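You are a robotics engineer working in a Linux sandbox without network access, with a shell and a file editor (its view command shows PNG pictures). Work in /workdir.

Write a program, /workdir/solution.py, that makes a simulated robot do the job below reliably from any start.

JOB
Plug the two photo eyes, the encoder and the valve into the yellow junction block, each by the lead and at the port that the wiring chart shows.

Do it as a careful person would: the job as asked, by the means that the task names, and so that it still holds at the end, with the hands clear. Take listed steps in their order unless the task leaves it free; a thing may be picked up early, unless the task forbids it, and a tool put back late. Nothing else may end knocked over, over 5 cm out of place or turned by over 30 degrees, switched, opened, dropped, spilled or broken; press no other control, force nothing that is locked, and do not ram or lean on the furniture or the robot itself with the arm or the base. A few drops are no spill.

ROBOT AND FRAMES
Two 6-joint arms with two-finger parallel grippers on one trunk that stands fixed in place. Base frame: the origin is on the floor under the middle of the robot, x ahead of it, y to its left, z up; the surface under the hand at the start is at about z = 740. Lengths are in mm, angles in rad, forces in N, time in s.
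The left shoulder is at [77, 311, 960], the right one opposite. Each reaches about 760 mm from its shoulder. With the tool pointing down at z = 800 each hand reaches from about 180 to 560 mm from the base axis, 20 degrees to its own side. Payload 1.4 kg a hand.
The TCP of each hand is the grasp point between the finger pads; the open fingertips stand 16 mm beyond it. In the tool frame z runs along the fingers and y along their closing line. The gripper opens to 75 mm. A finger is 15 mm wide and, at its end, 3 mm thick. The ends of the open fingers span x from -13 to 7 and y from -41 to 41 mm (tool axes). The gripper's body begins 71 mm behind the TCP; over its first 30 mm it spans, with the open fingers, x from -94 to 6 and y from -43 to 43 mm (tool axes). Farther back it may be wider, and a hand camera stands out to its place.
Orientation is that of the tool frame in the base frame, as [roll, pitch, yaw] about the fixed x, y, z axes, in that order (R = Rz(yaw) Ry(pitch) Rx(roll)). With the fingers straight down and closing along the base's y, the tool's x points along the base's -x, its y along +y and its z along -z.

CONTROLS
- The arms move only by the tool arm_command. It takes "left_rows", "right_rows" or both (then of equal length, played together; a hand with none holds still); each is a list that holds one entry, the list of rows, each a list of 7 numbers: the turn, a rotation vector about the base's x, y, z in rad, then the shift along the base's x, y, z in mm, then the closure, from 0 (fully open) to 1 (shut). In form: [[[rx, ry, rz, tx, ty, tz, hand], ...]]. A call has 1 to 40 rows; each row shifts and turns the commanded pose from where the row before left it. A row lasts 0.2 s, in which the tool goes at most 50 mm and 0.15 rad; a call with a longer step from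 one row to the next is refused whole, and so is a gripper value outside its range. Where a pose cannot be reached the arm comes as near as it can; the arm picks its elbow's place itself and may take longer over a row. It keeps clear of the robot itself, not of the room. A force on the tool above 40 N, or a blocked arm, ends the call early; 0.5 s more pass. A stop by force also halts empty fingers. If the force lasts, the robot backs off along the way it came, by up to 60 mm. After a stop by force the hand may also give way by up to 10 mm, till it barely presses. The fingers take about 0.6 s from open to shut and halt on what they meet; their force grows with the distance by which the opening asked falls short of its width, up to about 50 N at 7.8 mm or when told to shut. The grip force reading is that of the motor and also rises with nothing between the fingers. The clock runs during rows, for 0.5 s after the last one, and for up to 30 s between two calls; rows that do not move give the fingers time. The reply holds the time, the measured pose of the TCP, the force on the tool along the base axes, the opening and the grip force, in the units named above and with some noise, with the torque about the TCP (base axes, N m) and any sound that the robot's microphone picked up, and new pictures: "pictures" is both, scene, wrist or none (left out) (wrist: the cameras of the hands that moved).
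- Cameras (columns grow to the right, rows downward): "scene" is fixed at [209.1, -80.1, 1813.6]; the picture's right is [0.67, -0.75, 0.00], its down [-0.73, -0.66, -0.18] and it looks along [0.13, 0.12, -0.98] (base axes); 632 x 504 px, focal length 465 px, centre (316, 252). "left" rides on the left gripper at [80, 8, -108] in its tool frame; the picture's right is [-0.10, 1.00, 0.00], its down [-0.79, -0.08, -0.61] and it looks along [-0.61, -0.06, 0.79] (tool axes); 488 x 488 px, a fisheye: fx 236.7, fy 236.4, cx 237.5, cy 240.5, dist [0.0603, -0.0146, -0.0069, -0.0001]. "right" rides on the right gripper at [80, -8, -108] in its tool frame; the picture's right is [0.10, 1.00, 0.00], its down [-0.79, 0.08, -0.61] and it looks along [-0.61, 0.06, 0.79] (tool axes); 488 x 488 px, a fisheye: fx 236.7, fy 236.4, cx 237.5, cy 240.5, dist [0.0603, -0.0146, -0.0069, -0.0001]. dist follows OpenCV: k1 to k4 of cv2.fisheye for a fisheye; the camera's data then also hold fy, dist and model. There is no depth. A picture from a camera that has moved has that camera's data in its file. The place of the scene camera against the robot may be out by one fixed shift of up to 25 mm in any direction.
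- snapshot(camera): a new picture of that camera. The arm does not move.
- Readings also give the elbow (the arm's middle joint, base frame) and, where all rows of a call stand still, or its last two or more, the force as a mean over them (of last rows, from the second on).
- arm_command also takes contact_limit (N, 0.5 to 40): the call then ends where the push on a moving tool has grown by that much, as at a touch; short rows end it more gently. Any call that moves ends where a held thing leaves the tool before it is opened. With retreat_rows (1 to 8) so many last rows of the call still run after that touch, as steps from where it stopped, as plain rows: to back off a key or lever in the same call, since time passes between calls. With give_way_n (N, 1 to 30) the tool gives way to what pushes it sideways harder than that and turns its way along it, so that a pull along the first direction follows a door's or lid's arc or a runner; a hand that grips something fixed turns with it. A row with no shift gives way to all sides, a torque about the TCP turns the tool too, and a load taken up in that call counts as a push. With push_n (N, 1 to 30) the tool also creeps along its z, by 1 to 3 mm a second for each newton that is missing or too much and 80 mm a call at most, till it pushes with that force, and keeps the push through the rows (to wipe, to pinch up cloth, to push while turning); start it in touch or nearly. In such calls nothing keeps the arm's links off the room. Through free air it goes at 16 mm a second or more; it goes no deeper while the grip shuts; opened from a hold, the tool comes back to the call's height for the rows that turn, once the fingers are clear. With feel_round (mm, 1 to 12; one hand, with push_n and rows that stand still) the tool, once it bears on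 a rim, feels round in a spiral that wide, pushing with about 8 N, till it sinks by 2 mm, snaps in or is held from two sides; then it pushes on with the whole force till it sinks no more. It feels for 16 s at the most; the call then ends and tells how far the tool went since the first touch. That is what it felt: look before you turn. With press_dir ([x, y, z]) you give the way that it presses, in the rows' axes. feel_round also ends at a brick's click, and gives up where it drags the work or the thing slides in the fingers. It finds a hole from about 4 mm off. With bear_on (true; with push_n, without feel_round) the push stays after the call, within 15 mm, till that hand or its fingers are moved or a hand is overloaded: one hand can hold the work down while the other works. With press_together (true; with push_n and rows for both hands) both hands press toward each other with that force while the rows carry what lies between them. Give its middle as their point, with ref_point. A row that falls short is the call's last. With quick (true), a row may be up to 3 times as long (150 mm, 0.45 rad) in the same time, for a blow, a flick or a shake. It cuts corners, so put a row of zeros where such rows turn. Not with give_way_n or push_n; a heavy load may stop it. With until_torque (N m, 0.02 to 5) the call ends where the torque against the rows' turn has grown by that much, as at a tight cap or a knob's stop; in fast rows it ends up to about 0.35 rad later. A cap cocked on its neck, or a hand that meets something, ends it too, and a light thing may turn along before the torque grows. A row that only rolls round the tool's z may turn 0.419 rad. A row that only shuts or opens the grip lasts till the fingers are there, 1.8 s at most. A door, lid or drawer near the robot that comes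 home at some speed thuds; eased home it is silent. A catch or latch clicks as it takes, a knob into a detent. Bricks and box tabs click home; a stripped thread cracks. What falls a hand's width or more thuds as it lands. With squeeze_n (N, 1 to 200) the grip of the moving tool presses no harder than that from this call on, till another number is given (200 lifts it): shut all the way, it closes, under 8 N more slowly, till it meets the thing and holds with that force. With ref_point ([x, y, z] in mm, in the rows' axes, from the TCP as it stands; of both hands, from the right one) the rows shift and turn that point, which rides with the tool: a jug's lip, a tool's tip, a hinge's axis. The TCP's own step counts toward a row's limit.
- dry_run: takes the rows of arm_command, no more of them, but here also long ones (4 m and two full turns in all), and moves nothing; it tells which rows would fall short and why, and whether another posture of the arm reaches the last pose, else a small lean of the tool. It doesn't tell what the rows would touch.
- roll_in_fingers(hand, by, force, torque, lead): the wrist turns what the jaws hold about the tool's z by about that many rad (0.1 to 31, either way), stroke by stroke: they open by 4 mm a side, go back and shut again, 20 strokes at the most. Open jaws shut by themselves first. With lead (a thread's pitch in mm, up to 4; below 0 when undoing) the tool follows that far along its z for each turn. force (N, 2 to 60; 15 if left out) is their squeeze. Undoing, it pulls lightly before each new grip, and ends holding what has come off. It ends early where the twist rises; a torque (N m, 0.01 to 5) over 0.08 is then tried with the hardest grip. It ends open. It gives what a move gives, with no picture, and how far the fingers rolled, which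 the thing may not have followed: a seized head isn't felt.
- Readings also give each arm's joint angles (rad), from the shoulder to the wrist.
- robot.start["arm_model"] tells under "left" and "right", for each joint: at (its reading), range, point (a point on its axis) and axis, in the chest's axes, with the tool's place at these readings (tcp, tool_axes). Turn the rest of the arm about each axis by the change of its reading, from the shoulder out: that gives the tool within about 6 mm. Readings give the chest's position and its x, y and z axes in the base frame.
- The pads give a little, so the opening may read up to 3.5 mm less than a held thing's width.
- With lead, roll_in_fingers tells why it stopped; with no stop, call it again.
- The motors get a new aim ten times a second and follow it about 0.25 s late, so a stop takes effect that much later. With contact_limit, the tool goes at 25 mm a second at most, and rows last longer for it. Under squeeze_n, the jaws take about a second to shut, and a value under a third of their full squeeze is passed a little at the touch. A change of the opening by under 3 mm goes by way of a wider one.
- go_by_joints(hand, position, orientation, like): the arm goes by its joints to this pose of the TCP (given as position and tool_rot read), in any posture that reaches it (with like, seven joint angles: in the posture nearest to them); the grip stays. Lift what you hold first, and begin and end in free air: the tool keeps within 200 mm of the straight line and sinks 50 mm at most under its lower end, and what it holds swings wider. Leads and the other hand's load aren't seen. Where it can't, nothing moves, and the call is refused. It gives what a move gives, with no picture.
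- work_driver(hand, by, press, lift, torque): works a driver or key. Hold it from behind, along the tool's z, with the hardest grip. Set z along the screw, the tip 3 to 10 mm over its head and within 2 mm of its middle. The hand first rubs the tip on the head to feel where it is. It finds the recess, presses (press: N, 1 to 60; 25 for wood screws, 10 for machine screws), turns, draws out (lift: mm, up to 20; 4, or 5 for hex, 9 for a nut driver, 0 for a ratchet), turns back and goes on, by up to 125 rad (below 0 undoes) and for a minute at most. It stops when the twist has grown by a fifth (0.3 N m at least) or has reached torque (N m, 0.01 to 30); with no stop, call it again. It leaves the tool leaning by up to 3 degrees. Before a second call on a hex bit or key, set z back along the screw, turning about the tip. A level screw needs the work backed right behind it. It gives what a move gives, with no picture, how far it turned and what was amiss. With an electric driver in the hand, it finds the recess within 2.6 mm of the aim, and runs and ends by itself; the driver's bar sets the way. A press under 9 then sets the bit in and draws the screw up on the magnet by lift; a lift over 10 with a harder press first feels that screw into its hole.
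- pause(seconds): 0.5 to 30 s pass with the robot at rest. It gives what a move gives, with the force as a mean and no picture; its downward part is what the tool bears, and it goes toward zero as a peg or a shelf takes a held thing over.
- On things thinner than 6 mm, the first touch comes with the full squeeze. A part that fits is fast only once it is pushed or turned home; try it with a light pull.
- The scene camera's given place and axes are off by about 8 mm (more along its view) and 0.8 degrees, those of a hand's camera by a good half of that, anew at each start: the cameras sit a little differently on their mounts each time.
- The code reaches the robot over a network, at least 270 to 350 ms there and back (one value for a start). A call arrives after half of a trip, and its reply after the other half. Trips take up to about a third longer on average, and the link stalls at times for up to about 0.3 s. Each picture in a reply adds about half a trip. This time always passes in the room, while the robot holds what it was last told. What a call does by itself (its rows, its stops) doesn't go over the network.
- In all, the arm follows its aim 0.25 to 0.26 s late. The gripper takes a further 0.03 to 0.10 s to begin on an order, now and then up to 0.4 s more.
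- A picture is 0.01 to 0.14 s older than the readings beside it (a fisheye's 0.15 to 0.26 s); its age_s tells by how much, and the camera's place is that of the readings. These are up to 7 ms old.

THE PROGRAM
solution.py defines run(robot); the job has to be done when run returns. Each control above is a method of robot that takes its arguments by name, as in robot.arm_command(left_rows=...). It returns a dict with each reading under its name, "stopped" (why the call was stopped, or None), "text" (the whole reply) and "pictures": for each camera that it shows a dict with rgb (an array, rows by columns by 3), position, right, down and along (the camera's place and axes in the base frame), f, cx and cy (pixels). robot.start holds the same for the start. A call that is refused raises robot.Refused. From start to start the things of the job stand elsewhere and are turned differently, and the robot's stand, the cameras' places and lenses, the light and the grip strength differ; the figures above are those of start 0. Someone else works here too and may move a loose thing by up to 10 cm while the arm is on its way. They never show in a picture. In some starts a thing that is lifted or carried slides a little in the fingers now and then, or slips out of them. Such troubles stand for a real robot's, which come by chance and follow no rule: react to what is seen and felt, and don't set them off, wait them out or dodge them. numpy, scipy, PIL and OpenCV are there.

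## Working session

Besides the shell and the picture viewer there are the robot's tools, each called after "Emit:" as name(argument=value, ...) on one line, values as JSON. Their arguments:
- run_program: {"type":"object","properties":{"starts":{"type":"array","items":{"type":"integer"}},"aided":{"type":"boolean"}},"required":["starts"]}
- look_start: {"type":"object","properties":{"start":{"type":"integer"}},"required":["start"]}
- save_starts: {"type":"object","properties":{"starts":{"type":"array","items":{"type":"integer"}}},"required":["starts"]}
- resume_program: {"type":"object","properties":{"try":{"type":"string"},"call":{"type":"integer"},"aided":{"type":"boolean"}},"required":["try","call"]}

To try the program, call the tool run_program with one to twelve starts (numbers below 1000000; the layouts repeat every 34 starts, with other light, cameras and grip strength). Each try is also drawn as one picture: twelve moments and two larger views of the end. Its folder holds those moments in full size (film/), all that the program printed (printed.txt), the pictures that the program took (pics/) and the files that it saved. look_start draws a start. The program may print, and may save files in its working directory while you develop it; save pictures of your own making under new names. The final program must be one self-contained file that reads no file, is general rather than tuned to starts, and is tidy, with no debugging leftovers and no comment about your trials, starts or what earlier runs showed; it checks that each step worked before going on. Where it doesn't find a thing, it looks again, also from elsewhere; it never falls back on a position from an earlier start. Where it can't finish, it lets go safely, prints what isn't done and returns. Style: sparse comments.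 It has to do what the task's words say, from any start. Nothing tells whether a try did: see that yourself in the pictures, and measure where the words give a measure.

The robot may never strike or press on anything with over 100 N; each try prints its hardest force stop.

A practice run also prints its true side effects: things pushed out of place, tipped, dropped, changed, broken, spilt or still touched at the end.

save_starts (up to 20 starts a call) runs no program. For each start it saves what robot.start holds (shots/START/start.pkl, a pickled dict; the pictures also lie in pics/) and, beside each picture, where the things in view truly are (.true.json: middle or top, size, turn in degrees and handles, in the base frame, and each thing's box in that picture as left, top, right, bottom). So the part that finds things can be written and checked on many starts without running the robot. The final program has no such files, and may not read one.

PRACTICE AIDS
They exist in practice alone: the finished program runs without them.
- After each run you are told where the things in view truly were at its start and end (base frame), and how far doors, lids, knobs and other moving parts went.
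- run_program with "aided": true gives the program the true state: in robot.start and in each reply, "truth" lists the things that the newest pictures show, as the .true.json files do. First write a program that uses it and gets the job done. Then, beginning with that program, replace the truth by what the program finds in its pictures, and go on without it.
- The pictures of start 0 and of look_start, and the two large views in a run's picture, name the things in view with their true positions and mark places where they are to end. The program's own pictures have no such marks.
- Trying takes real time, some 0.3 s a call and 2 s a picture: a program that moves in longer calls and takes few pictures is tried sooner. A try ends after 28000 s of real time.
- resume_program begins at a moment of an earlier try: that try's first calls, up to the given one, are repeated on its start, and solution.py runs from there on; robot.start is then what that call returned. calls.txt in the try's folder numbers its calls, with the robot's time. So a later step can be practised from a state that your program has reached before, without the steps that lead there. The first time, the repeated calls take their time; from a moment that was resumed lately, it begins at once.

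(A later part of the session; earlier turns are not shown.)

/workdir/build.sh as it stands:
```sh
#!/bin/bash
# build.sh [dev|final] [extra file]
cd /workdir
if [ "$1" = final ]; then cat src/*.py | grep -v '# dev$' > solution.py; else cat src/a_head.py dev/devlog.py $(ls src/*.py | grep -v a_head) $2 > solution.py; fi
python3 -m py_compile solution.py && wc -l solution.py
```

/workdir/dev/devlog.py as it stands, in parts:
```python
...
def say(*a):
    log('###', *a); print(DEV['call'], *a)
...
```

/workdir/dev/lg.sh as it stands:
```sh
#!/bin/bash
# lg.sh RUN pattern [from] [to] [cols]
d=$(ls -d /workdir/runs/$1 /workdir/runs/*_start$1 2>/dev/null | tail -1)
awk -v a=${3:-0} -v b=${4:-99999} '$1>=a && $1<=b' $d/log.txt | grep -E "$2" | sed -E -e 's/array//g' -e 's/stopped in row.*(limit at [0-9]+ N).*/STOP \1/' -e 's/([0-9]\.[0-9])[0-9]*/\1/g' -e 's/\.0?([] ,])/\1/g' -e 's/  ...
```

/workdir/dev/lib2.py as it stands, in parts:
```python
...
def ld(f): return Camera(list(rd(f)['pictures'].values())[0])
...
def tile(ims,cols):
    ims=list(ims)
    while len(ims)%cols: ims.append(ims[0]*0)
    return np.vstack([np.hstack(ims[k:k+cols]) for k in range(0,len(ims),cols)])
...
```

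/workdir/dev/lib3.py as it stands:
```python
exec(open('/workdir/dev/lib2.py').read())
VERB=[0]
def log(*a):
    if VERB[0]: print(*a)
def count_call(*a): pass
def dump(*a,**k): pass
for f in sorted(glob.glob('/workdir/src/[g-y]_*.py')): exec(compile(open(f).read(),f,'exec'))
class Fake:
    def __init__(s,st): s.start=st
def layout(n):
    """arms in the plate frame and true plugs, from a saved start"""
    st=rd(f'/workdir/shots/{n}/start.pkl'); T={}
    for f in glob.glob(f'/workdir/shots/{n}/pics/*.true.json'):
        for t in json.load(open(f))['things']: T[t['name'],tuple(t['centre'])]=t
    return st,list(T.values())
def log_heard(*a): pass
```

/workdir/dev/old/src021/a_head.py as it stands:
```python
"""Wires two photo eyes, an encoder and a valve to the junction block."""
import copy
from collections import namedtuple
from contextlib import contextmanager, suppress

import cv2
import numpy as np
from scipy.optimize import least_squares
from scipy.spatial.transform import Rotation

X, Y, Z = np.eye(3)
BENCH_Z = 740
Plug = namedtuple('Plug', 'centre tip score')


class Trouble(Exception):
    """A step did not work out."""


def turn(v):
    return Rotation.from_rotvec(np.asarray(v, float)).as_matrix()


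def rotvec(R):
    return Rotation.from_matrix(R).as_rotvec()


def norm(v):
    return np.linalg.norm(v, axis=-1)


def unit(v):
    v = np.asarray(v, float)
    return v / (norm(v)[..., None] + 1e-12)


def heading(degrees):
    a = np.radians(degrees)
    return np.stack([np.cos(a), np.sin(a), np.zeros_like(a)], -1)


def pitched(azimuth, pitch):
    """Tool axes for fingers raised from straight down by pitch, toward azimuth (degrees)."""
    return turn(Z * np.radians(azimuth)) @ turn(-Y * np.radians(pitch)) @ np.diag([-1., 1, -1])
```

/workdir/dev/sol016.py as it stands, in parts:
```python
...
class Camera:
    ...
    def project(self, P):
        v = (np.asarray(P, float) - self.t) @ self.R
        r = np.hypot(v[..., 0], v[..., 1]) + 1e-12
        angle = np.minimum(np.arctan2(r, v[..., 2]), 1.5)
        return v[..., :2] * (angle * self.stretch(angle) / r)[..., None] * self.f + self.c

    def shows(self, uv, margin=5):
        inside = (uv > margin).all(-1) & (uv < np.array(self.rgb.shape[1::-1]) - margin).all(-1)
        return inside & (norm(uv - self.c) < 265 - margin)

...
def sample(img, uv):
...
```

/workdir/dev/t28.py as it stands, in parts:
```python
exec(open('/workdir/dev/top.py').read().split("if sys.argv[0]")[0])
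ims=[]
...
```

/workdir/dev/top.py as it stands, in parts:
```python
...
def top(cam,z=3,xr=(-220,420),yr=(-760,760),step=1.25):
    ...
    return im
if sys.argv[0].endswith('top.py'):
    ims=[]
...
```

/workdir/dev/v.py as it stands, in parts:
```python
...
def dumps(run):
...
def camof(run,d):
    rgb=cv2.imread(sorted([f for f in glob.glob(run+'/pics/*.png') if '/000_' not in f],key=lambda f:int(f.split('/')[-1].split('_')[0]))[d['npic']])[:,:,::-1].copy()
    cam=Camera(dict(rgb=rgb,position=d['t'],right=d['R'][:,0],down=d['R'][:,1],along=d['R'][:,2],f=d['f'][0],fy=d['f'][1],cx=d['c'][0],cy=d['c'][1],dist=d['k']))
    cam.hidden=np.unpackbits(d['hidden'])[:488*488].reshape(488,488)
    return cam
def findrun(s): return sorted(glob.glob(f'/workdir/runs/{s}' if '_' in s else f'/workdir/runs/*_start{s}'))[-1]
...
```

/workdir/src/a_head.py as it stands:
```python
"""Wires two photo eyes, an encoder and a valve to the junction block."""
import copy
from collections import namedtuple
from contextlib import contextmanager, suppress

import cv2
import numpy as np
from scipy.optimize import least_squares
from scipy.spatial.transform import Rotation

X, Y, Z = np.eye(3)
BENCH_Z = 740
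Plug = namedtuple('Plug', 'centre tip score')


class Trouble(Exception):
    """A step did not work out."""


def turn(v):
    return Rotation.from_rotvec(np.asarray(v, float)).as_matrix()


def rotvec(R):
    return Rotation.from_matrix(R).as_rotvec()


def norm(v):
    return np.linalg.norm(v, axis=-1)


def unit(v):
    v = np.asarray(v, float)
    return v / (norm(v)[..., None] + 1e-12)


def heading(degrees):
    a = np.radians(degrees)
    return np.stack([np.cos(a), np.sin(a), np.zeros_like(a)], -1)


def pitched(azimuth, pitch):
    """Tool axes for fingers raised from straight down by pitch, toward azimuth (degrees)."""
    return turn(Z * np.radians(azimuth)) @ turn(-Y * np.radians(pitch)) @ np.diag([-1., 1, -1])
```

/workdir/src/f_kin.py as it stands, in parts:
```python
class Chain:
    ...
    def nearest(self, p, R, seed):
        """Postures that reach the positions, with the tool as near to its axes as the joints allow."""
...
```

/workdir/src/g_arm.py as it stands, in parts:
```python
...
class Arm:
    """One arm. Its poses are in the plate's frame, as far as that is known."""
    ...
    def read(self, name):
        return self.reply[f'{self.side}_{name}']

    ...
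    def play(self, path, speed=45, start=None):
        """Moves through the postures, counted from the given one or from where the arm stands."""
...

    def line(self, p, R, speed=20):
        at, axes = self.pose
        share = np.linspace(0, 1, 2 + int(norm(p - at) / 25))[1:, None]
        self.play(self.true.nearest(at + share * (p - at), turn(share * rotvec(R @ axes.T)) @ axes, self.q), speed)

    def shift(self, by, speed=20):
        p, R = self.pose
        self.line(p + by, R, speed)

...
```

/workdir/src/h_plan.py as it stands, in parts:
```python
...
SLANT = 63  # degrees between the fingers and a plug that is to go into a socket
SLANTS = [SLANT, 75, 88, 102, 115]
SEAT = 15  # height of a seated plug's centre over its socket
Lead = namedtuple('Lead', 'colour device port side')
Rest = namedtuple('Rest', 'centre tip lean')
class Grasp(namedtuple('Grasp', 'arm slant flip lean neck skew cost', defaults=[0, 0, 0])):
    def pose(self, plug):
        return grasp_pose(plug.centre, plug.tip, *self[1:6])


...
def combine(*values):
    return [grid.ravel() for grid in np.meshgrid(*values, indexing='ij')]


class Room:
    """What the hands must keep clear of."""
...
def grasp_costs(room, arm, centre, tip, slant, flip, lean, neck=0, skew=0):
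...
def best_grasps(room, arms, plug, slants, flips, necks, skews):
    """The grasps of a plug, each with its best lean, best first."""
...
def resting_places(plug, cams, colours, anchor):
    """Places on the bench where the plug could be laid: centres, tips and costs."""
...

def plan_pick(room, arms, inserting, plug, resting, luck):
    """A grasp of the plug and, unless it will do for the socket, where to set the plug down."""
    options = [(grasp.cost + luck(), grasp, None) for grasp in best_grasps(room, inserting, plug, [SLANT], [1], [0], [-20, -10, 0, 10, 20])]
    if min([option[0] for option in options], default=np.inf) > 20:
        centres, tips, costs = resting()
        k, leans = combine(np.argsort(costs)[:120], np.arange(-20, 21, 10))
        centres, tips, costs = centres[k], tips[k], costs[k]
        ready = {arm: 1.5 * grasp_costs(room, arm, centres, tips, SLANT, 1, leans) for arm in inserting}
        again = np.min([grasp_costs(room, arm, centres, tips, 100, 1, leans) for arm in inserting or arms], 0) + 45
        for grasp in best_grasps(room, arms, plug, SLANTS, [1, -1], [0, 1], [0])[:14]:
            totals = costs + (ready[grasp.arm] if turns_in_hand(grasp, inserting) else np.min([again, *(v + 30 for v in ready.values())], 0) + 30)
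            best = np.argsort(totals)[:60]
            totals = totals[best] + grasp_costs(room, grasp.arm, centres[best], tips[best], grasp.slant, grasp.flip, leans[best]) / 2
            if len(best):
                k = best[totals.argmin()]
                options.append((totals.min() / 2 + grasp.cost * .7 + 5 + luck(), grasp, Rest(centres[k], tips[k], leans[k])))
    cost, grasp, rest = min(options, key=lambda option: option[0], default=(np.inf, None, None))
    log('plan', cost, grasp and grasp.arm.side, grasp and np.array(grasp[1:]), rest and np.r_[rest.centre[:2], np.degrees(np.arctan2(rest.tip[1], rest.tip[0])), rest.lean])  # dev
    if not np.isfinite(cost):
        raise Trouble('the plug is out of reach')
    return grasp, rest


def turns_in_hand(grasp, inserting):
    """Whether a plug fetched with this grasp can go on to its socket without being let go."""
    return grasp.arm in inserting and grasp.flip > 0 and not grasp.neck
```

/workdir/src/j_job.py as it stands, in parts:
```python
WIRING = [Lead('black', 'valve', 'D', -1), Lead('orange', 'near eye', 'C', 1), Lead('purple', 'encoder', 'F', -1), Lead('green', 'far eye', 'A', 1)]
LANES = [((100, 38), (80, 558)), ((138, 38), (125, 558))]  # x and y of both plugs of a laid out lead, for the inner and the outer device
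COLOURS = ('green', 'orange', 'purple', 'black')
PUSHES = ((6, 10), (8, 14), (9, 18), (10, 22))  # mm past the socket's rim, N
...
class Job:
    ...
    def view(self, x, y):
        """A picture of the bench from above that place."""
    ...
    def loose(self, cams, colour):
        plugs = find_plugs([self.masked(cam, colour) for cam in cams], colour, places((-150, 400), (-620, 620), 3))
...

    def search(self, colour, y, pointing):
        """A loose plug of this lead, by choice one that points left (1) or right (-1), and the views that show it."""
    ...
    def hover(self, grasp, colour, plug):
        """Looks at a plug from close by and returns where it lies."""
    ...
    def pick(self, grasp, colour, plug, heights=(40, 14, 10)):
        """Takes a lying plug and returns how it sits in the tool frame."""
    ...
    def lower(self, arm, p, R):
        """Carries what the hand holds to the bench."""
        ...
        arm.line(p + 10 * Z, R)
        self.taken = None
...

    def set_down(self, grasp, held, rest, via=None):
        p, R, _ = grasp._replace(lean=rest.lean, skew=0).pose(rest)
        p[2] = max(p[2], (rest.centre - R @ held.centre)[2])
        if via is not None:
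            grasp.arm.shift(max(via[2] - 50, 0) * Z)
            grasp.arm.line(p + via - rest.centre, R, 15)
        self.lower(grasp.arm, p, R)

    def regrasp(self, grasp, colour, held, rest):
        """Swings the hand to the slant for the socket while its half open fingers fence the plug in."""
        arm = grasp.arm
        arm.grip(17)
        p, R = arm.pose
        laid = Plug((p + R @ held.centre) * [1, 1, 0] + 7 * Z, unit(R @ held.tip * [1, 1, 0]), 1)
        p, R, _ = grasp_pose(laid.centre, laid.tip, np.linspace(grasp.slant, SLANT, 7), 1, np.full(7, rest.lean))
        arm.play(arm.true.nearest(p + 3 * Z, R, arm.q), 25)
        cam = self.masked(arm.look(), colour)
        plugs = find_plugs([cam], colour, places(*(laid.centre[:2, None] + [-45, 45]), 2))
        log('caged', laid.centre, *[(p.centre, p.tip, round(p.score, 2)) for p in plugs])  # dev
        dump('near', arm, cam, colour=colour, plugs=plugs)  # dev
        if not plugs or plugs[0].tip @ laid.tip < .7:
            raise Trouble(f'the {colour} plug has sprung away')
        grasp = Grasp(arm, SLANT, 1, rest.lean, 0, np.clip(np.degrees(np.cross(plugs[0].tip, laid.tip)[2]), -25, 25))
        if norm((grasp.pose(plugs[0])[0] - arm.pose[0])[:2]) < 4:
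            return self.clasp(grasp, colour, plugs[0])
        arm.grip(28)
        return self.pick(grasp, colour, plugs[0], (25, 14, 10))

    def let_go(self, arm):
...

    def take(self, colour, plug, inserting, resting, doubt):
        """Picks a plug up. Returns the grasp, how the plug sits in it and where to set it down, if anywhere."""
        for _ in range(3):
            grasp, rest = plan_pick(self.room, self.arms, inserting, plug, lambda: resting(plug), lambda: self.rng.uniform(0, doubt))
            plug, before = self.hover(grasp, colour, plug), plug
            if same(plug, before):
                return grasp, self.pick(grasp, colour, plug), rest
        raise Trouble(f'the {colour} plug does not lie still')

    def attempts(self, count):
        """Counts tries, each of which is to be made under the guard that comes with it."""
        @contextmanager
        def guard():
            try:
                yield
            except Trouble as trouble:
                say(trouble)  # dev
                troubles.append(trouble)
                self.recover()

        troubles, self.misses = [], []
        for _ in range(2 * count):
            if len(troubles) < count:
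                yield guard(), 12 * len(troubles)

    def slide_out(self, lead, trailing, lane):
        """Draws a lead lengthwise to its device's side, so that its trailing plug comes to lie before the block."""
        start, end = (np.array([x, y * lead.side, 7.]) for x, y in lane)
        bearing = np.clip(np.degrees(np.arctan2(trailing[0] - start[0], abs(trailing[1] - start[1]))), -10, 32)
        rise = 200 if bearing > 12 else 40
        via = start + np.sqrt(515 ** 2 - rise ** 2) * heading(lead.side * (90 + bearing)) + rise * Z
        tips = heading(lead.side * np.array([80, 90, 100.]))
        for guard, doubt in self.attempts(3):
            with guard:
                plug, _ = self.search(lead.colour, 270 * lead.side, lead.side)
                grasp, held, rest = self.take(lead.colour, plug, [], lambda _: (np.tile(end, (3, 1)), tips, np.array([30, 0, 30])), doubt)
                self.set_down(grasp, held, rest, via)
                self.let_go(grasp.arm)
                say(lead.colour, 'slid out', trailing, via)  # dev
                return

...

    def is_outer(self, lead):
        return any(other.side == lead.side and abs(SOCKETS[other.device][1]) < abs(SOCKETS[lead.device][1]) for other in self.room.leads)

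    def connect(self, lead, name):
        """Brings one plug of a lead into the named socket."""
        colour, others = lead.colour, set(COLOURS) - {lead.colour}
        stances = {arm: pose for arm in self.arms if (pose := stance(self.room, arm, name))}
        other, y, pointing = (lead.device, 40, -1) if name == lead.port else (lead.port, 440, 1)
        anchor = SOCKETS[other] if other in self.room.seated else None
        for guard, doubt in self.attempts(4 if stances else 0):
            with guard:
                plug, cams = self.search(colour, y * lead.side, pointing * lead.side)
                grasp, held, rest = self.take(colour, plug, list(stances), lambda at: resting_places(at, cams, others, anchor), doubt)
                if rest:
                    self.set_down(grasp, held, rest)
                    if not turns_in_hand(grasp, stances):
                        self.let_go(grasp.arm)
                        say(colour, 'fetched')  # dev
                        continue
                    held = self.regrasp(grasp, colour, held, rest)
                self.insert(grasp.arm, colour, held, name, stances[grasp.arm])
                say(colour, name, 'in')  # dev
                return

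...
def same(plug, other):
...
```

Emit:
run_program(starts=[63,38,62,17,27,46], aided=true)

```text
start 63: the program ran to its end; ended at 328 s after 133 calls; force stops 0; side effects: none; picture: runs/023_start63/film.png
truly, at the start (base frame, mm): orange lead middle [693.0, -21.0, 745.0]; orange plug middle [693.0, 238.0, 747.0], turned 171.0 degrees; orange plug middle [709.0, -279.0, 746.0], turned -3.0 degrees; green lead middle [593.0, 27.0, 743.0]; green plug middle [587.0, 286.0, 747.0], turned -179.0 degrees; green plug middle [600.0, -233.0, 747.0], turned -179.0 degrees; purple lead middle [705.0, -111.0, 743.0]; purple plug middle [754.0, 142.0, 747.0], turned 170.0 degrees; purple plug middle [646.0, -361.0, 747.0], turned -13.0 degrees; black lead middle [655.0, 37.0, 743.0]; black plug middle [651.0, 297.0, 747.0], turned 179.0 degrees; black plug middle [658.0, -222.0, 747.0], turned -180.0 degrees
truly, at the end (base frame, mm): orange lead middle [598.0, 311.0, 745.0]; orange plug middle [621.0, 567.0, 747.0], turned 169.0 degrees; orange plug middle [641.0, 60.0, 747.0], turned -143.0 degrees; green lead middle [590.0, 300.0, 743.0]; green plug middle [571.0, 558.0, 747.0], turned -171.0 degrees; green plug middle [595.0, 41.0, 747.0], turned -180.0 degrees; purple lead middle [565.0, -308.0, 748.0]; purple plug middle [639.0, -78.0, 750.0], turned -81.0 degrees; purple plug middle [570.0, -561.0, 747.0], turned 176.0 degrees; black lead middle [636.0, 35.0, 743.0]; black plug middle [648.0, 295.0, 747.0], turned -8.0 degrees; black plug middle [656.0, -223.0, 747.0], turned -169.0 degrees
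51 green slid out [ 108.98 -231.89    9.24] [ 82.94 551.16  47.  ]
81 purple slid out [262.04 139.82   8.86] [-151.49 -440.47  207.  ]
85 the plug is out of reach
89 the plug is out of reach
93 the plug is out of reach
123 orange slid out [ 216.83 -279.86    7.7 ] [ 23.77 498.63 207.  ]

start 38: the program ran to its end; ended at 403 s after 139 calls; force stops 0; side effects: none; picture: runs/023_start38/film.png
truly, at the start (base frame, mm): orange lead middle [644.0, 30.0, 744.0]; orange plug middle [619.0, 289.0, 747.0], turned -173.0 degrees; orange plug middle [703.0, -220.0, 747.0], turned 24.0 degrees; green lead middle [636.0, -163.0, 743.0]; green plug middle [588.0, 89.0, 747.0], turned 7.0 degrees; green plug middle [669.0, -416.0, 747.0], turned -7.0 degrees; purple lead middle [742.0, -160.0, 743.0]; purple plug middle [736.0, 100.0, 747.0], turned -179.0 degrees; purple plug middle [749.0, -420.0, 747.0], turned 2.0 degrees; black lead middle [667.0, -53.0, 744.0]; black plug middle [703.0, 204.0, 747.0], turned 172.0 degrees; black plug middle [630.0, -310.0, 746.0], turned -7.0 degrees
truly, at the end (base frame, mm): orange lead middle [595.0, 197.0, 743.0]; orange plug middle [618.0, 454.0, 747.0], turned 177.0 degrees; orange plug middle [615.0, -56.0, 747.0], turned -158.0 degrees; green lead middle [573.0, 206.0, 743.0]; green plug middle [567.0, 464.0, 747.0], turned -171.0 degrees; green plug middle [571.0, -53.0, 747.0], turned -177.0 degrees; purple lead middle [742.0, -160.0, 743.0]; purple plug middle [736.0, 100.0, 747.0], turned -179.0 degrees; purple plug middle [749.0, -420.0, 747.0], turned 2.0 degrees; black lead middle [628.0, 9.0, 743.0]; black plug middle [715.0, 251.0, 747.0], turned 170.0 degrees; black plug middle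 [566.0, -241.0, 747.0], turned 172.0 degrees
52 green slid out [ 178.77 -316.51    8.37] [ -2.94 501.28 207.  ]
81 orange slid out [ 212.15 -120.42    8.47] [-63.19 467.82 207.  ]
93 the plug is out of reach
105 the plug is out of reach
117 the plug is out of reach
122 the plug is out of reach
126 the plug is out of reach
130 the plug is out of reach

start 62: the program ran to its end; ended at 313 s after 119 calls; force stops 0; side effects: none; picture: runs/023_start62/film.png
truly, at the start (base frame, mm): orange lead middle [528.0, -90.0, 743.0]; orange plug middle [534.0, 169.0, 747.0], turned 178.0 degrees; orange plug middle [521.0, -350.0, 747.0], turned -1.0 degrees; green lead middle [461.0, 37.0, 744.0]; green plug middle [457.0, 296.0, 747.0], turned -177.0 degrees; green plug middle [434.0, -219.0, 747.0], turned 169.0 degrees; purple lead middle [579.0, -176.0, 743.0]; purple plug middle [590.0, 84.0, 747.0], turned 177.0 degrees; purple plug middle [568.0, -435.0, 747.0], turned -2.0 degrees; black lead middle [477.0, -36.0, 744.0]; black plug middle [441.0, 220.0, 747.0], turned -167.0 degrees; black plug middle [473.0, -293.0, 746.0], turned -8.0 degrees
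truly, at the end (base frame, mm): orange lead middle [482.0, 249.0, 743.0]; orange plug middle [469.0, 507.0, 747.0], turned -171.0 degrees; orange plug middle [504.0, -9.0, 747.0], turned 10.0 degrees; green lead middle [445.0, 252.0, 744.0]; green plug middle [417.0, 508.0, 746.0], turned 11.0 degrees; green plug middle [445.0, -7.0, 747.0], turned 176.0 degrees; purple lead middle [579.0, -176.0, 743.0]; purple plug middle [590.0, 84.0, 747.0], turned 177.0 degrees; purple plug middle [568.0, -435.0, 747.0], turned -2.0 degrees; black lead middle [477.0, -36.0, 743.0]; black plug middle [439.0, 220.0, 747.0], turned -168.0 degrees; black plug middle [470.0, -292.0, 747.0], turned -8.0 degrees
51 green slid out [  93.47 -167.97    9.34] [116.27 551.19  47.  ]
58 the plug is out of reach
64 the plug is out of reach
68 the plug is out of reach
97 orange slid out [ 180.28 -300.27    8.36] [ 74.32 547.48  47.  ]
102 the plug is out of reach
106 the plug is out of reach
110 the plug is out of reach

start 17: the program ran to its end; ended at 328 s after 133 calls; force stops 0; side effects: none; picture: runs/023_start17/film.png
truly, at the start (base frame, mm): orange lead middle [615.0, 88.0, 743.0]; orange plug middle [600.0, 348.0, 747.0], turned -177.0 degrees; orange plug middle [633.0, -172.0, 747.0], turned -179.0 degrees; green lead middle [537.0, -13.0, 743.0]; green plug middle [532.0, 247.0, 747.0], turned 180.0 degrees; green plug middle [543.0, -273.0, 747.0], turned -179.0 degrees; purple lead middle [606.0, -129.0, 744.0]; purple plug middle [664.0, 123.0, 747.0], turned 171.0 degrees; purple plug middle [559.0, -385.0, 747.0], turned -10.0 degrees; black lead middle [582.0, -42.0, 744.0]; black plug middle [572.0, 218.0, 747.0], turned -177.0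 degrees; black plug middle [598.0, -300.0, 747.0], turned 5.0 degrees
truly, at the end (base frame, mm): orange lead middle [564.0, 312.0, 743.0]; orange plug middle [568.0, 568.0, 747.0], turned 176.0 degrees; orange plug middle [619.0, 62.0, 747.0], turned 20.0 degrees; green lead middle [540.0, 298.0, 743.0]; green plug middle [518.0, 556.0, 747.0], turned -171.0 degrees; green plug middle [542.0, 39.0, 747.0], turned 178.0 degrees; purple lead middle [589.0, -121.0, 744.0]; purple plug middle [611.0, 139.0, 748.0], turned -34.0 degrees; purple plug middle [560.0, -380.0, 747.0], turned 170.0 degrees; black lead middle [585.0, -297.0, 744.0]; black plug middle [579.0, -38.0, 747.0], turned -177.0 degrees; black plug middle [566.0, -556.0, 747.0], turned -10.0 degrees
50 green slid out [ 101.66 -271.6     9.31] [ 97.25 551.44  47.  ]
55 the plug is out of reach
59 the plug is out of reach
63 the plug is out of reach
93 black slid out [130.02 216.01   8.98] [ 154.13 -551.19   47.  ]
123 orange slid out [ 191.15 -171.72    8.44] [ 21.41 498.03 207.  ]

start 27: the program ran to its end; ended at 413 s after 177 calls; force stops 1, the hardest at 40 N; side effects: none; picture: runs/023_start27/film.png
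truly, at the start (base frame, mm): orange lead middle [574.0, 90.0, 743.0]; orange plug middle [530.0, 347.0, 747.0], turned -171.0 degrees; orange plug middle [631.0, -164.0, 747.0], turned 14.0 degrees; green lead middle [547.0, -16.0, 743.0]; green plug middle [535.0, 244.0, 747.0], turned 3.0 degrees; green plug middle [559.0, -275.0, 747.0], turned -177.0 degrees; purple lead middle [647.0, -106.0, 743.0]; purple plug middle [666.0, 153.0, 747.0], turned 175.0 degrees; purple plug middle [628.0, -365.0, 747.0], turned -4.0 degrees; black lead middle [613.0, 72.0, 744.0]; black plug middle [664.0, 326.0, 746.0], turned -12.0 degrees; black plug middle [561.0, -183.0, 747.0], turned 172.0 degrees
truly, at the end (base frame, mm): orange lead middle [557.0, 305.0, 743.0]; orange plug middle [572.0, 563.0, 747.0], turned 175.0 degrees; orange plug middle [592.0, 51.0, 747.0], turned -162.0 degrees; green lead middle [532.0, 303.0, 743.0]; green plug middle [523.0, 563.0, 747.0], turned 4.0 degrees; green plug middle [540.0, 44.0, 747.0], turned 159.0 degrees; purple lead middle [451.0, -338.0, 748.0]; purple plug middle [551.0, -132.0, 748.0], turned -66.0 degrees; purple plug middle [520.0, -560.0, 747.0], turned -144.0 degrees; black lead middle [584.0, 296.0, 745.0]; black plug middle [746.0, 476.0, 747.0], turned -60.0 degrees; black plug middle [555.0, 57.0, 748.0], turned -35.0 degrees
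50 orange slid out [ 190.76 -164.47    8.88] [ 18.33 497.24 207.  ]
78 green slid out [ 119.08 -275.39    9.17] [ 68.8 550.5  47. ]
94 the right arm stopped: stopped in row 15 (right hand): the force on the tool changed by as much as was asked; the commanded pose now lies on the row's line, as far along as the tool got
114 the right arm stopped: stopped in row 1 (right hand): the force on the tool passed its limit at 40 N (the readings are from after the stop); the commanded pose is now the measured one
136 the fingers missed the black plug
168 purple slid out [225.18 152.97   9.22] [-151.49 -440.47  207.  ]

start 46: the program ran to its end; ended at 295 s after 113 calls; force stops 0; side effects: none; picture: runs/023_start46/film.png
truly, at the start (base frame, mm): orange lead middle [508.0, 46.0, 743.0]; orange plug middle [486.0, 305.0, 747.0], turned -176.0 degrees; orange plug middle [529.0, -213.0, 747.0], turned 5.0 degrees; green lead middle [438.0, -57.0, 743.0]; green plug middle [437.0, 202.0, 747.0], turned 180.0 degrees; green plug middle [440.0, -317.0, 747.0], turned 180.0 degrees; purple lead middle [604.0, -55.0, 744.0]; purple plug middle [566.0, 200.0, 746.0], turned 6.0 degrees; purple plug middle [633.0, -311.0, 746.0], turned 176.0 degrees; black lead middle [499.0, -123.0, 743.0]; black plug middle [472.0, 135.0, 747.0], turned -175.0 degrees; black plug middle [527.0, -382.0, 747.0], turned -174.0 degrees
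truly, at the end (base frame, mm): orange lead middle [460.0, 255.0, 744.0]; orange plug middle [466.0, 513.0, 747.0], turned 0.0 degrees; orange plug middle [499.0, 2.0, 747.0], turned -10.0 degrees; green lead middle [441.0, 248.0, 743.0]; green plug middle [421.0, 505.0, 747.0], turned -171.0 degrees; green plug middle [441.0, -11.0, 747.0], turned -1.0 degrees; purple lead middle [604.0, -55.0, 744.0]; purple plug middle [566.0, 200.0, 746.0], turned 6.0 degrees; purple plug middle [633.0, -311.0, 746.0], turned 176.0 degrees; black lead middle [499.0, -123.0, 743.0]; black plug middle [471.0, 135.0, 747.0], turned -175.0 degrees; black plug middle [527.0, -382.0, 747.0], turned -175.0 degrees
51 green slid out [ 100.27 -267.62    9.31] [ 99.55 551.44  47.  ]
79 orange slid out [ 188.26 -163.05    9.36] [ 22.9  498.41 207.  ]
84 the plug is out of reach
88 the plug is out of reach
92 the plug is out of reach
96 the plug is out of reach
100 the plug is out of reach
104 the plug is out of reach
```

```bash
cd /workdir; for s in 63 38 62 17 27 46; do echo == $s; dev/lg.sh 023_start$s 'plan|!!' 0 999 80 | awk '!s[$2$3$4$5$6$7$8]++'; done
cat > dev/mos.py <<'E'
"""mos.py RUN[:call] ... -> view/a.png: mosaic of the last 4 views (before call) on the bench plane"""
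exec(open('/workdir/dev/top.py').read().split("if sys.argv[0]")[0])
ims=[]
for a in sys.argv[1:]:
    r,_,c=a.partition(':'); c,_,n=c.partition(':'); run=findrun(r); D=[d for d in dumps(run) if d['tag']=='view' and d['call']<=int(c or 99999)][-int(n or 4):]
    x,y=np.meshgrid(np.arange(320,-80,-2.),np.arange(630,-630,-2.),indexing='ij'); Pt=np.stack([x,y,np.full_like(x,3)],-1)
    best=np.full(x.shape,1e9); im=np.zeros(x.shape+(3,),np.float32)
    for d in D:
        c=camof(run,d); uv=c.project(Pt); dd=norm(Pt-c.t); ok=c.shows(uv)&(sample(cv2.dilate(c.hidden,np.ones((9,9))),uv)==0)&(dd<best)
        im[ok]=sample(c.image,uv)[ok]; best[ok]=dd[ok]
    im=gam(im).copy(); cv2.putText(im,a,(2,14),0,.5,(255,0,0),1); ims.append(im)
wr('a',tile(ims,2))
E
OMP_NUM_THREADS=1 python3 dev/mos.py 63 38 62 17 27 46
```

```text
== 63
26 plan 66.1 left [88 1 0 0 0 1.6] [80 558 100 -10]
56 plan 87 right [88 -1 20 0 0 20.8] [80 -558 -100 20]
85 plan inf right [88 1 20 0 0 20.8] [125 -558 -90 -20]
98 plan 86.8 left [75 1 -20 0 0 20.5] [125 558 100 -20]
== 38
27 plan 70.9 left [115 1 -5 0 0 8.5] [80 558 100 -10]
56 plan 67 left [88 -1 -10 0 0 10.8] [125 558 90 -20]
93 plan inf right [75 1 0 0 0 0.5] [125 -558 -90 -20]
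117 plan inf left [102 -1 0 0 0 2.2] [125 -558 -90 -20]
122 plan inf right [88 1 45 1 0 59.9] [80 -558 -90 -20]
== 62
27 plan 60.4 left [75 1 0 0 0 0.5] [80 558 100 0]
58 plan inf right [75 1 0 0 0 0.5] [125 -558 -90 -20]
73 plan 58.1 left [75 -1 0 0 0 0.5] [125 558 100 0]
== 17
26 plan 67.7 left [75 1 0 0 0 0.5] [80 558 100 -10]
55 plan inf right [75 1 0 0 0 0.5] [80 -558 -90 -20]
69 plan 70.3 right [75 1 5 0 0 5.5] [125 -558 -100 10]
98 plan 70.1 left [88 1 -5 0 0 6.9] [125 558 100 -10]
== 27
26 plan 73.7 left [75 1 0 0 0 0.5] [125 558 100 -20]
54 plan 68 left [88 1 0 0 0 0.8] [80 558 100 -10]
83 plan 85.6 right [102 1 20 0 0 29.2] [125 -558 -100 10]
101 plan 94.4 right [102 1 20 0 0 28.4] [125 -558 -100 10]
121 plan 82.8 right [102 1 20 0 0 22.2] [125 -558 -100 10]
143 plan 65.6 right [88 1 10 0 0 10.8] [80 -558 -100 0]
== 46
26 plan 59.7 left [75 1 0 0 0 0.5] [80 558 100 0]
55 plan 57.8 left [75 1 0 0 0 0.5] [125 558 100 0]
84 plan inf right [75 1 0 0 0 0.5] [125 -558 -90 -20]
96 plan inf right [88 -1 10 0 0 10.8] [80 -558 -90 -20]
```

View /workdir/view/a.png

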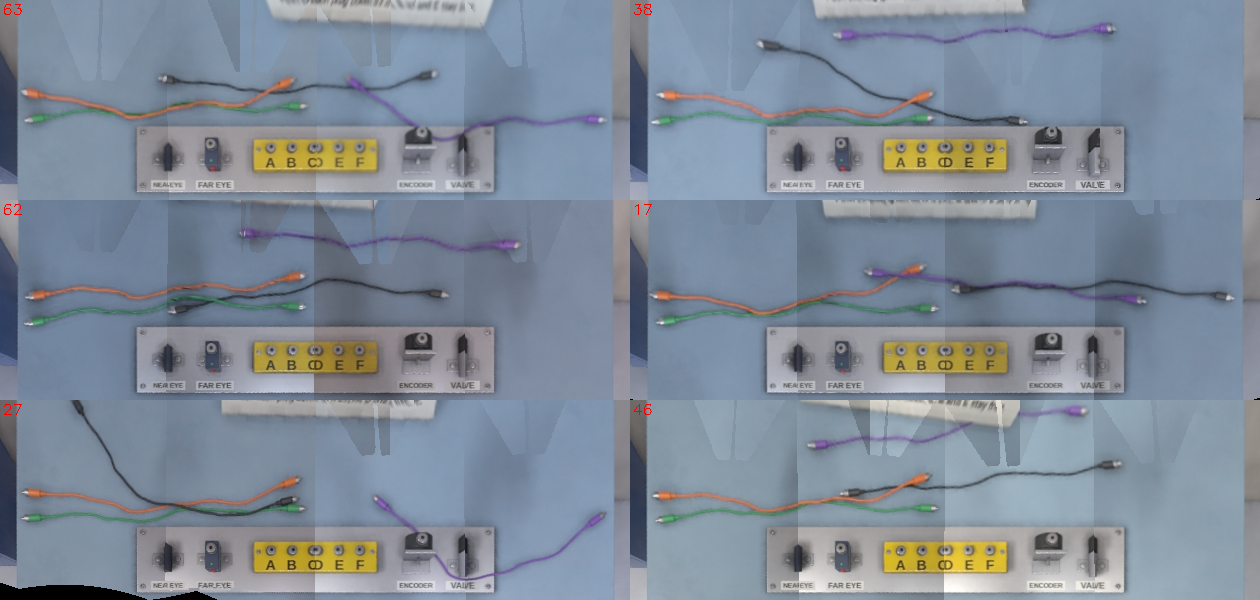

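```bash
cd /workdir && export OMP_NUM_THREADS=1; python3 dev/v.py 27 4 0.64 22:- 54:- 83:- 86:hover 92:near 101:- 112:near 134:shut; dev/lg.sh 27 'search black|hover|near|down|shut|tail' 80 137 120; cat > dev/t27.py <<'E'
exec(open('/workdir/dev/lib3.py').read())
st,T=layout(29)
for px,py in ((490,0),(490,-100),(335,-50)):
    arms=[Arm(Fake(st),s,np.array([px,py,740.])) for s in ('left','right')]
    room=Room(); print('plate',px,py, arms[1].true.low, arms[1].true.high)
    for y,h in ((-38,90),(-38,70),(-440,-90),(-500,-90),(-500,-100),(-558,-90),(-558,-105),(-558,-120),(-558,-135)):
        out=[]
        for x in (80,100,125,145):
            g=best_grasps(room,arms,Plug(np.array([x,y,7.]),heading(float(h)),1),[SLANT] if y>-550 else [88],[1],[0],[-30,-20,-10,0,10,20,30] if y>-550 else [0])
            out.append('%s%3.0f(%3.0f,%3.0f)'%(g[0].arm.side[0],g[0].cost,g[0].lean,g[0].skew) if g else '   -         ')
        print('%4d %4d'%(y,h),*out)
E
python3 dev/t27.py
```

```text
83 search black [94.2 84.8 8.2] [0 -1  -0] 0.5 [-4.3 169.4 16.7] [-0.9 -0.3 -0] 0.3 [-2.6 -184.8 92.6] [0.9 0 0] 0.3 T [
86 hover [94.3 88.5 7.1] [0 -1  -0] 0.6
88 near [92.9 92.9 7.1] [0 -1 -0] 0.7 [9.9 -2.3 -37.8] [-2.1 -2.3 -0.6]
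90 near [95.2 95.8 7.1] [0 -1 -0] 0.7 [5.4 1.4 -15.3] [-2.6 -3 0.8]
92 near [99 98.2 7.1] [0 -1 -0] 0.6 [4.4 2.2 -12.7] [-4.1 -4.2 0.7]
94 tail: stopped in row 15 right hand: the force on the tool changed by as much as was asked; the commanded pose now lie
101 search black [95.9 85.1 8.2] [0 -1  0] 0.5 [-5.7 170.3 16.9] [-0.9 -0.2 0] 0.3 T [283 510 7] 90 [90 103 7] 90
104 hover [96.4 88.2 7.2] [0 -1  -0] 0.6
106 near [95.2 90.4 7.2] [0 -1 -0] 0.7 [8.6 -3.1 -39.1] [-1.7 -2.1 0.6]
108 near [95.5 93.1 7.2] [0 -1 -0] 0.7 [5.9 2.8 -13.8] [-2.2 -2.2 0.2]
110 near [96.5 94.6 7.2] [0.1 -1 -0] 0.7 [4.3 0.6 -11] [-2.4 -3 0.5]
112 down [5.3 1 -3.6] 1.9 [-2 0.1 15.3]
114 tail: STOP limit at 40 N
121 search black [106.2 73.7  8.1] [0.2 -0.9 -0] 0.5 [2.9 167.4 17] [0.9 -0.3 -0] 0.4 T [282 509 7] 90 [100 93 8] 88
124 hover [104.5 75.3 7.4] [0.2 -0.9 0] 0.6
126 near [103.7 77.8 7.4] [0.2 -0.9 -0] 0.6 [11.3 -0.5 -40.8] [-1.6 -1.4 1.7]
128 near [103.2 79.1 7.4] [0.2 -0.9 0] 0.7 [3.4 -0 -13.8] [-1.3 -1.8 -0.3]
130 near [103.5 79.8 7.4] [0.2 -0.9 0] 0.7 [3.9 0.5 -9.5] [0.2 -0.2 0.5]
132 down [1.9 -0.6 -3.3] 2.8 [-4.6 -3.5 5.1]
134 shut [0.7 -4.8 0.3] 1.2 [0.8 0.6 -0.5] 6.5 [-2.4 -2.7 4]
plate 490 0 [-2.48 -1.44  0.5  -1.44  0.13 -1.96] [2.92 1.96 2.95 1.38 3.01 1.96]
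 -38   90 r 33(  0,  0) r  7( -5,  0) r 17(-15,  0) r 22(-20,  0)
 -38   70 r 47(  0, 20) r 17( -5, 20) r 25(-10, 20) r 32(-20, 20)
-440  -90 r 12(  5,-10) r  7(  5,  0) r 11(  0, 10) r 17( 15,  0)
-500  -90 r  2(  0,  0) r  7(  5,  0) r 12( 10,  0) r 17( 15,  0)
-500 -100 r  7(  5,  0) r 12( 10,  0) r 17( 10, 10) r 22( 15, 10)
-558  -90 r168( 50,  0) r143( 45,  0) r 94( 35,  0) r 29( 20,  0)
-558 -105 r 11( 10,  0) r 16( 15,  0) r 21( 20,  0) r 38( 25,  0)
-558 -120 r 16( 15,  0) r 21( 20,  0) r 38( 25,  0) r 63( 30,  0)
-558 -135 r 21( 20,  0) r 38( 25,  0) r 63( 30,  0) r 88( 35,  0)
plate 490 -100 [-2.48 -1.44  0.5  -1.44  0.13 -1.96] [2.92 1.96 2.95 1.38 3.01 1.96]
 -38   90 r 32(  0,  0) r  7(  0,-10) r 11(  0,-10) r 17(-10,-10)
 -38   70 r 40(  0, 10) r  7(  0, 10) r  9(  0, 10) r 17(-10, 10)
-440  -90 r 13(  5,-10) r  7(  5,  0) r 13( 10,  0) r 20( 15,  0)
-500  -90 r 10(  0,  0) r 14(  5,  0) r 22( 15,  0) r 25( 20,  0)
-500 -100 r 12( 10,  0) r 17( 15,  0) r 26( 20,  0) r 30( 20, 10)
-558  -90    -             -             -          r228( 60,  0)
-558 -105 r 23( 20,  0) r 38( 25,  0) r 64( 30,  0) r 88( 35,  0)
-558 -120 r 38( 25,  0) r 63( 30,  0) r 88( 35,  0) r113( 40,  0)
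-558 -135 r 63( 30,  0) r 73( 30,  0) r113( 40,  0) r138( 45,  0)
plate 335 -50 [-2.48 -1.44  0.5  -1.44  0.13 -1.96] [2.92 1.96 2.95 1.38 3.01 1.96]
 -38   90 r 32(  0,  0) r  2(  0,  0) r  2(  0,  0) r  2(  0,  0)
 -38   70 r 46(  0, 20) r 12(  0, 20) r 12(  0, 20) r 12(  0, 20)
-440  -90 r  7(  0,-10) r  2(  0,  0) r  2(  0,  0) r  2(  0,  0)
-500  -90 r  7(  0,-10) r  7(  0,-10) r  7(  0,-10) r  6(  0,  0)
-500 -100 r  2(  0,  0) r  2(  0,  0) r  2(  0,  0) r  2(  0,  0)
-558  -90    -             -             -             -         
-558 -105 r  7(  0,  0) r  4(  0,  0) r  1(  0,  0) r  1(  0,  0)
-558 -120 r  1(  0,  0) r  1(  0,  0) r  1(  0,  0) r  1(  0,  0)
-558 -135 r  1(  0,  0) r  1(  0,  0) r  1(  0,  0) r  6(  5,  0)
```

View /workdir/view/a.png

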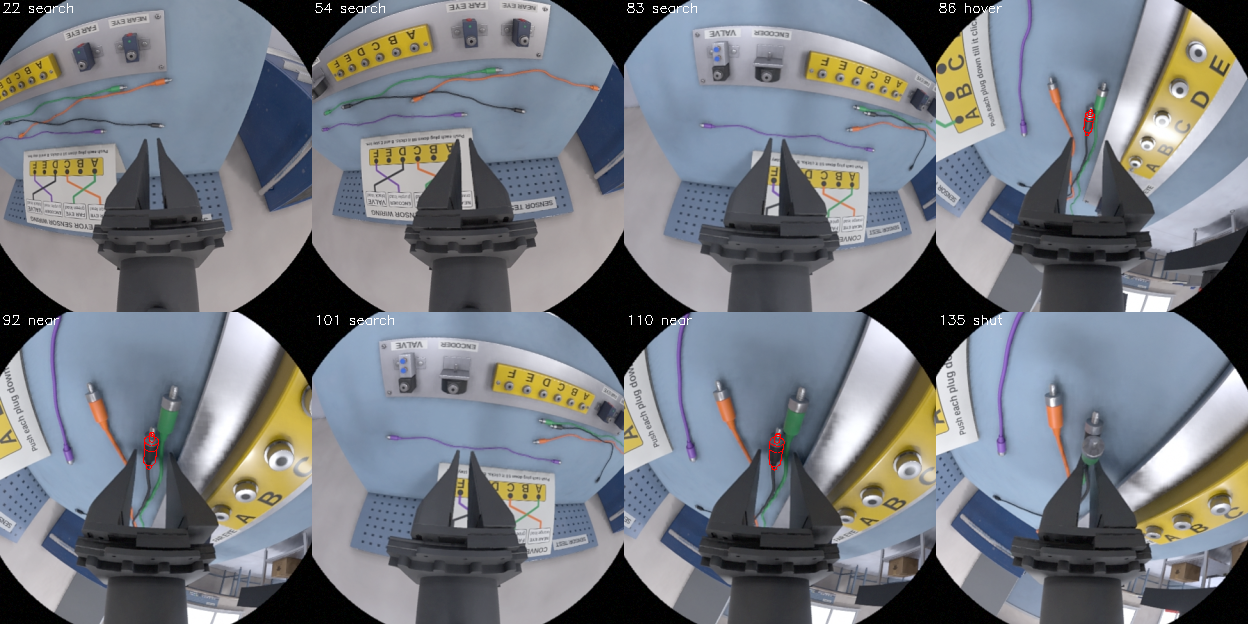

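```bash
cd /workdir && cat > dev/ed.py <<'E'
class Ed:
    def __init__(s,name): s.p='/workdir/src/'+name+'.py'; s.s=open(s.p).read()
    def rep(s,a,b,n=1):
        assert s.s.count(a)>=1 and (n==0 or s.s.count(a)==n), (s.s.count(a),a)
        s.s=s.s.replace(a,b); s.save()
    def between(s,a,b,new):
        i=s.s.index(a); j=s.s.index(b,i) if b else len(s.s); s.s=s.s[:i]+new+s.s[j:]; s.save()
    def save(s): open(s.p,'w').write(s.s)
E
python3 - <<'E'
exec(open('dev/ed.py').read())
e=Ed('g_arm')
e.between('    def line(','    def shift(','''    def line(self, p, R, speed=20, via=()):
        at, axes = self.pose
        points = np.array([at, *via, p])
        total = np.r_[0, np.cumsum(norm(np.diff(points, axis=0)) + 1e-9)]
        share = np.linspace(0, 1, 2 + int(total[-1] / 25))[1:]
        points = np.stack([np.interp(share * total[-1], total, values) for values in points.T], -1)
        self.play(self.true.nearest(points, turn(share[:, None] * rotvec(R @ axes.T)) @ axes, self.q), speed)

''')
e=Ed('h_plan')
e.between('def plan_pick(','def turns_in_hand(','''def cheapest(options):
    cost, grasp, rest = min(options, key=lambda option: option[0], default=(np.inf, None, None))
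    log('plan', cost, grasp and grasp.arm.side, grasp and np.array(grasp[1:]), rest and np.r_[rest.centre[:2], np.degrees(np.arctan2(rest.tip[1], rest.tip[0])), rest.lean])  # dev
    if not np.isfinite(cost):
        raise Trouble('the plug is out of reach')
    return grasp, rest


def carries(room, arms, plug, rests, costs, luck):
    """Ways to take a plug and lay it down at one of the rests, whose costs depend on the grasp."""
    for grasp in best_grasps(room, arms, plug, SLANTS, [1, -1], [0, 1], [0])[:16]:
        totals = costs(grasp)
        best = np.argsort(totals)[:60]
        centres, tips, leans = (values[best] for values in rests)
        totals = totals[best] + grasp_costs(room, grasp.arm, centres, tips, grasp.slant, grasp.flip, leans) / 2
        k = totals.argmin()
        yield totals[k] / 2 + grasp.cost * .7 + 5 + luck(), grasp, Rest(centres[k], tips[k], leans[k])


def plan_slide(room, arms, plug, end, luck):
    """A grasp of the plug, and how to set it down at the end of its lane."""
    bearing, leans = combine([85, 95, 105, 115], np.arange(-40, 41, 10))
    rests = Rest(np.tile(end, (len(leans), 1)), heading(bearing * np.sign(end[1])), leans)
    return cheapest(carries(room, arms, plug, rests, lambda _: np.abs(bearing - 92), luck))


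def sweep(leading, trailing, start, side):
    """A way for a lead's leading plug that draws the trailing one straight to the start of its lane, then along it."""
    way = unit((leading - trailing) * [1, 1, 0])
    trailing, bend = leading - LENGTH * way, start - 40 * side * Y
    bearing = np.clip(np.degrees(np.arctan2(trailing[0] - bend[0], max((bend - trailing)[1] * side, 100))), -10, 30)
    rise = np.clip(5 * (60 - bend[0] + 300 * np.tan(np.radians(bearing))), 45, 200)
    pivots = np.repeat([trailing, bend], 4, axis=0) * [1, 1, 0]
    bearings = np.r_[np.linspace(np.degrees(np.arcsin(-way[0])), bearing, 4), np.linspace(bearing, 3, 4)]
    return pivots + np.sqrt(LENGTH ** 2 - 1.2 * rise ** 2) * heading(side * (90 + bearings)) + rise * Z


def plan_pick(room, arms, inserting, plug, resting, luck):
    """A grasp of the plug and, unless it will do for the socket, where to set the plug down."""
    def costs(grasp):
        return place + (ready[grasp.arm] if turns_in_hand(grasp, inserting) else np.min([again, *(v + 30 for v in ready.values())], 0) + 30)

    options = [(grasp.cost + luck(), grasp, None) for grasp in best_grasps(room, inserting, plug, [SLANT], [1], [0], [-20, -10, 0, 10, 20])]
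    if min([option[0] for option in options], default=np.inf) > 25:
        centres, tips, place = resting()
        k, leans = combine(np.argsort(place)[:120], np.arange(-20, 21, 10))
        centres, tips, place = centres[k], tips[k], place[k]
        ready = {arm: 1.5 * grasp_costs(room, arm, centres, tips, SLANT, 1, leans) for arm in inserting}
        again = np.min([grasp_costs(room, arm, centres, tips, 100, 1, leans) for arm in inserting], 0) + 45
        options += carries(room, arms, plug, Rest(centres, tips, leans), costs, luck)
    return cheapest(options)


''')
e.rep('''SEAT = 15 ''','''LENGTH = 518  # of a lead, between the centres of its plugs
SEAT = 15 ''')
e=Ed('j_job')
e.rep('''LANES = [((100, 38), (80, 558)), ((138, 38), (125, 558))]  # x and y of both plugs of a laid out lead, for the inner and the outer device
''','''LANE_STARTS, LANE_ENDS = ((100, 38), (142, 38)), ((80, 558), (125, 558))  # for the plugs of the leads laid out on either side
''')
e.between('    def set_down(','    def regrasp(','''    def set_down(self, grasp, held, rest, via=()):
        p, R, _ = grasp._replace(lean=rest.lean, skew=0).pose(rest)
        p[2] = max(p[2], (rest.centre - R @ held.centre)[2])
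        if len(via):
            grasp.arm.line(p + 55 * Z, R, 15, via + p - rest.centre)
        self.lower(grasp.arm, p, R)

''')
e.between('    def take(','    def attempts(','''    def take(self, colour, plug, plan):
        """Picks a plug up. Returns where it lay, the grasp, how it sits in it and where to set it down, if anywhere."""
        for _ in range(3):
            grasp, rest = plan(plug)
            plug, before = self.hover(grasp, colour, plug), plug
            if same(plug, before):
                return plug, grasp, self.pick(grasp, colour, plug), rest
        raise Trouble(f'the {colour} plug does not lie still')

''')
e.rep('''                yield guard(), 12 * len(troubles)
''','''                yield guard(), lambda: self.rng.uniform(0, 12 * len(troubles))
''')
e.rep('''the guard that comes with it."""''','''the guard that comes with it, and with more luck in its plan."""''')
e.between('    def slide_out(','    def is_outer(','''    def slide_out(self, lead, trailing, start, end):
        """Draws a lead lengthwise to its device's side, so that its trailing plug comes to lie before the block."""
        start, end = (np.array([x, y * lead.side, 7.]) for x, y in (start, end))
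        for guard, luck in self.attempts(3):
            with guard:
                plug, _ = self.search(lead.colour, 270 * lead.side, lead.side)
                plug, grasp, held, rest = self.take(lead.colour, plug, lambda at: plan_slide(self.room, self.arms, at, end, luck))
                self.set_down(grasp, held, rest, sweep(plug.centre, trailing, start, lead.side))
                self.let_go(grasp.arm)
                say(lead.colour, 'slid out')  # dev
                return

    def lay_out(self):
        """Parts the leads, the foremost first, so that none has to be carried across another later."""
        for _ in range(3):
            cams = [self.view(-70, y) for y in (-380, -150, 150, 380)]
            leading, trailing = {}, {}
            for lead in self.room.leads:
                plugs = self.loose(cams, lead.colour)
                leading[lead], trailing[lead] = (next((plug.centre for plug in plugs if plug.tip[1] * side > .3), np.array([200, 260 * side, 7])) for side in (lead.side, -lead.side))
            astray = [lead for lead in leading if leading[lead][1] * lead.side < 450]
            if not astray:
                return
            for lead in sorted(astray, key=lambda lead: leading[lead][0]):
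                behind = any(other.side == lead.side and trailing[other][0] < trailing[lead][0] for other in trailing)
                self.slide_out(lead, trailing[lead], LANE_STARTS[behind], LANE_ENDS[self.is_outer(lead)])

''')
e.rep('for guard, doubt in self.attempts(4','for guard, luck in self.attempts(4')
e.rep('''                grasp, held, rest = self.take(colour, plug, list(stances), lambda at: resting_places(at, cams, others, anchor), doubt)
''','''                _, grasp, held, rest = self.take(colour, plug, lambda at: plan_pick(self.room, self.arms, list(stances), at, lambda: resting_places(at, cams, others, anchor), luck))
''')
E
./build.sh dev; cat > dev/t29.py <<'E'
exec(open('/workdir/dev/lib3.py').read())
VERB[0]=1
st,T=layout(29)
arms=[Arm(Fake(st),s,np.array([490,-100,740.])) for s in ('left','right')]
room=Room(); room.leads=WIRING
for c,h,end in (((140,-300),-90,(125,-558)),((259,-320),-90,(80,-558))):
    plan_slide(room,arms,Plug(np.array([*c,7.]),heading(float(h)),1),np.array([*end,7.]),lambda:0)
print(sweep(np.array([259,-320,7.]),np.array([246,200,7.]),np.array([142,-38,7.]),-1).round())
print(sweep(np.array([200,230,7.]),np.array([210,-280,7.]),np.array([142,38,7.]),1).round())
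room.seated={'A':'green','F':'purple'}
cams=[ld('/workdir/runs/013_start38/l_first.pkl')]
for c,h in (((150,45),-70),((180,45),-60)):
    p=Plug(np.array([*c,7.]),heading(float(h)),1); plan_pick(room,arms,arms,p,lambda: resting_places(p,cams,['green'],None),lambda:0)
E
OMP_NUM_THREADS=1 python3 dev/t29.py
```

```text
1434 solution.py
plan 34.28228024300302 right [63.   1.  15.   0.   0.  16.7] [ 125. -558.  -95.   30.]
plan 58.90096017420277 right [88.   1.  45.   1.   0.  59.9] [  80. -558. -105.   20.]
[[ 258. -271.  200.]
 [ 178. -267.  200.]
 [ 100. -248.  200.]
 [  26. -217.  200.]
 [ -78. -413.  200.]
 [ -16. -440.  200.]
 [  50. -458.  200.]
 [ 117. -467.  200.]]
[[200. 228.  45.]
 [163. 226.  45.]
 [127. 221.  45.]
 [ 91. 214.  45.]
 [ 22. 500.  45.]
 [ 53. 506.  45.]
 [ 84. 510.  45.]
 [115. 513.  45.]]
plan 95.91541827308461 right [88.   -1.   25.    0.    0.   56.22] [105. -20. -75.  10.]
plan 97.36956503606585 right [102.     1.    35.     1.     0.    61.03] [105. -20. -75.  10.]
```

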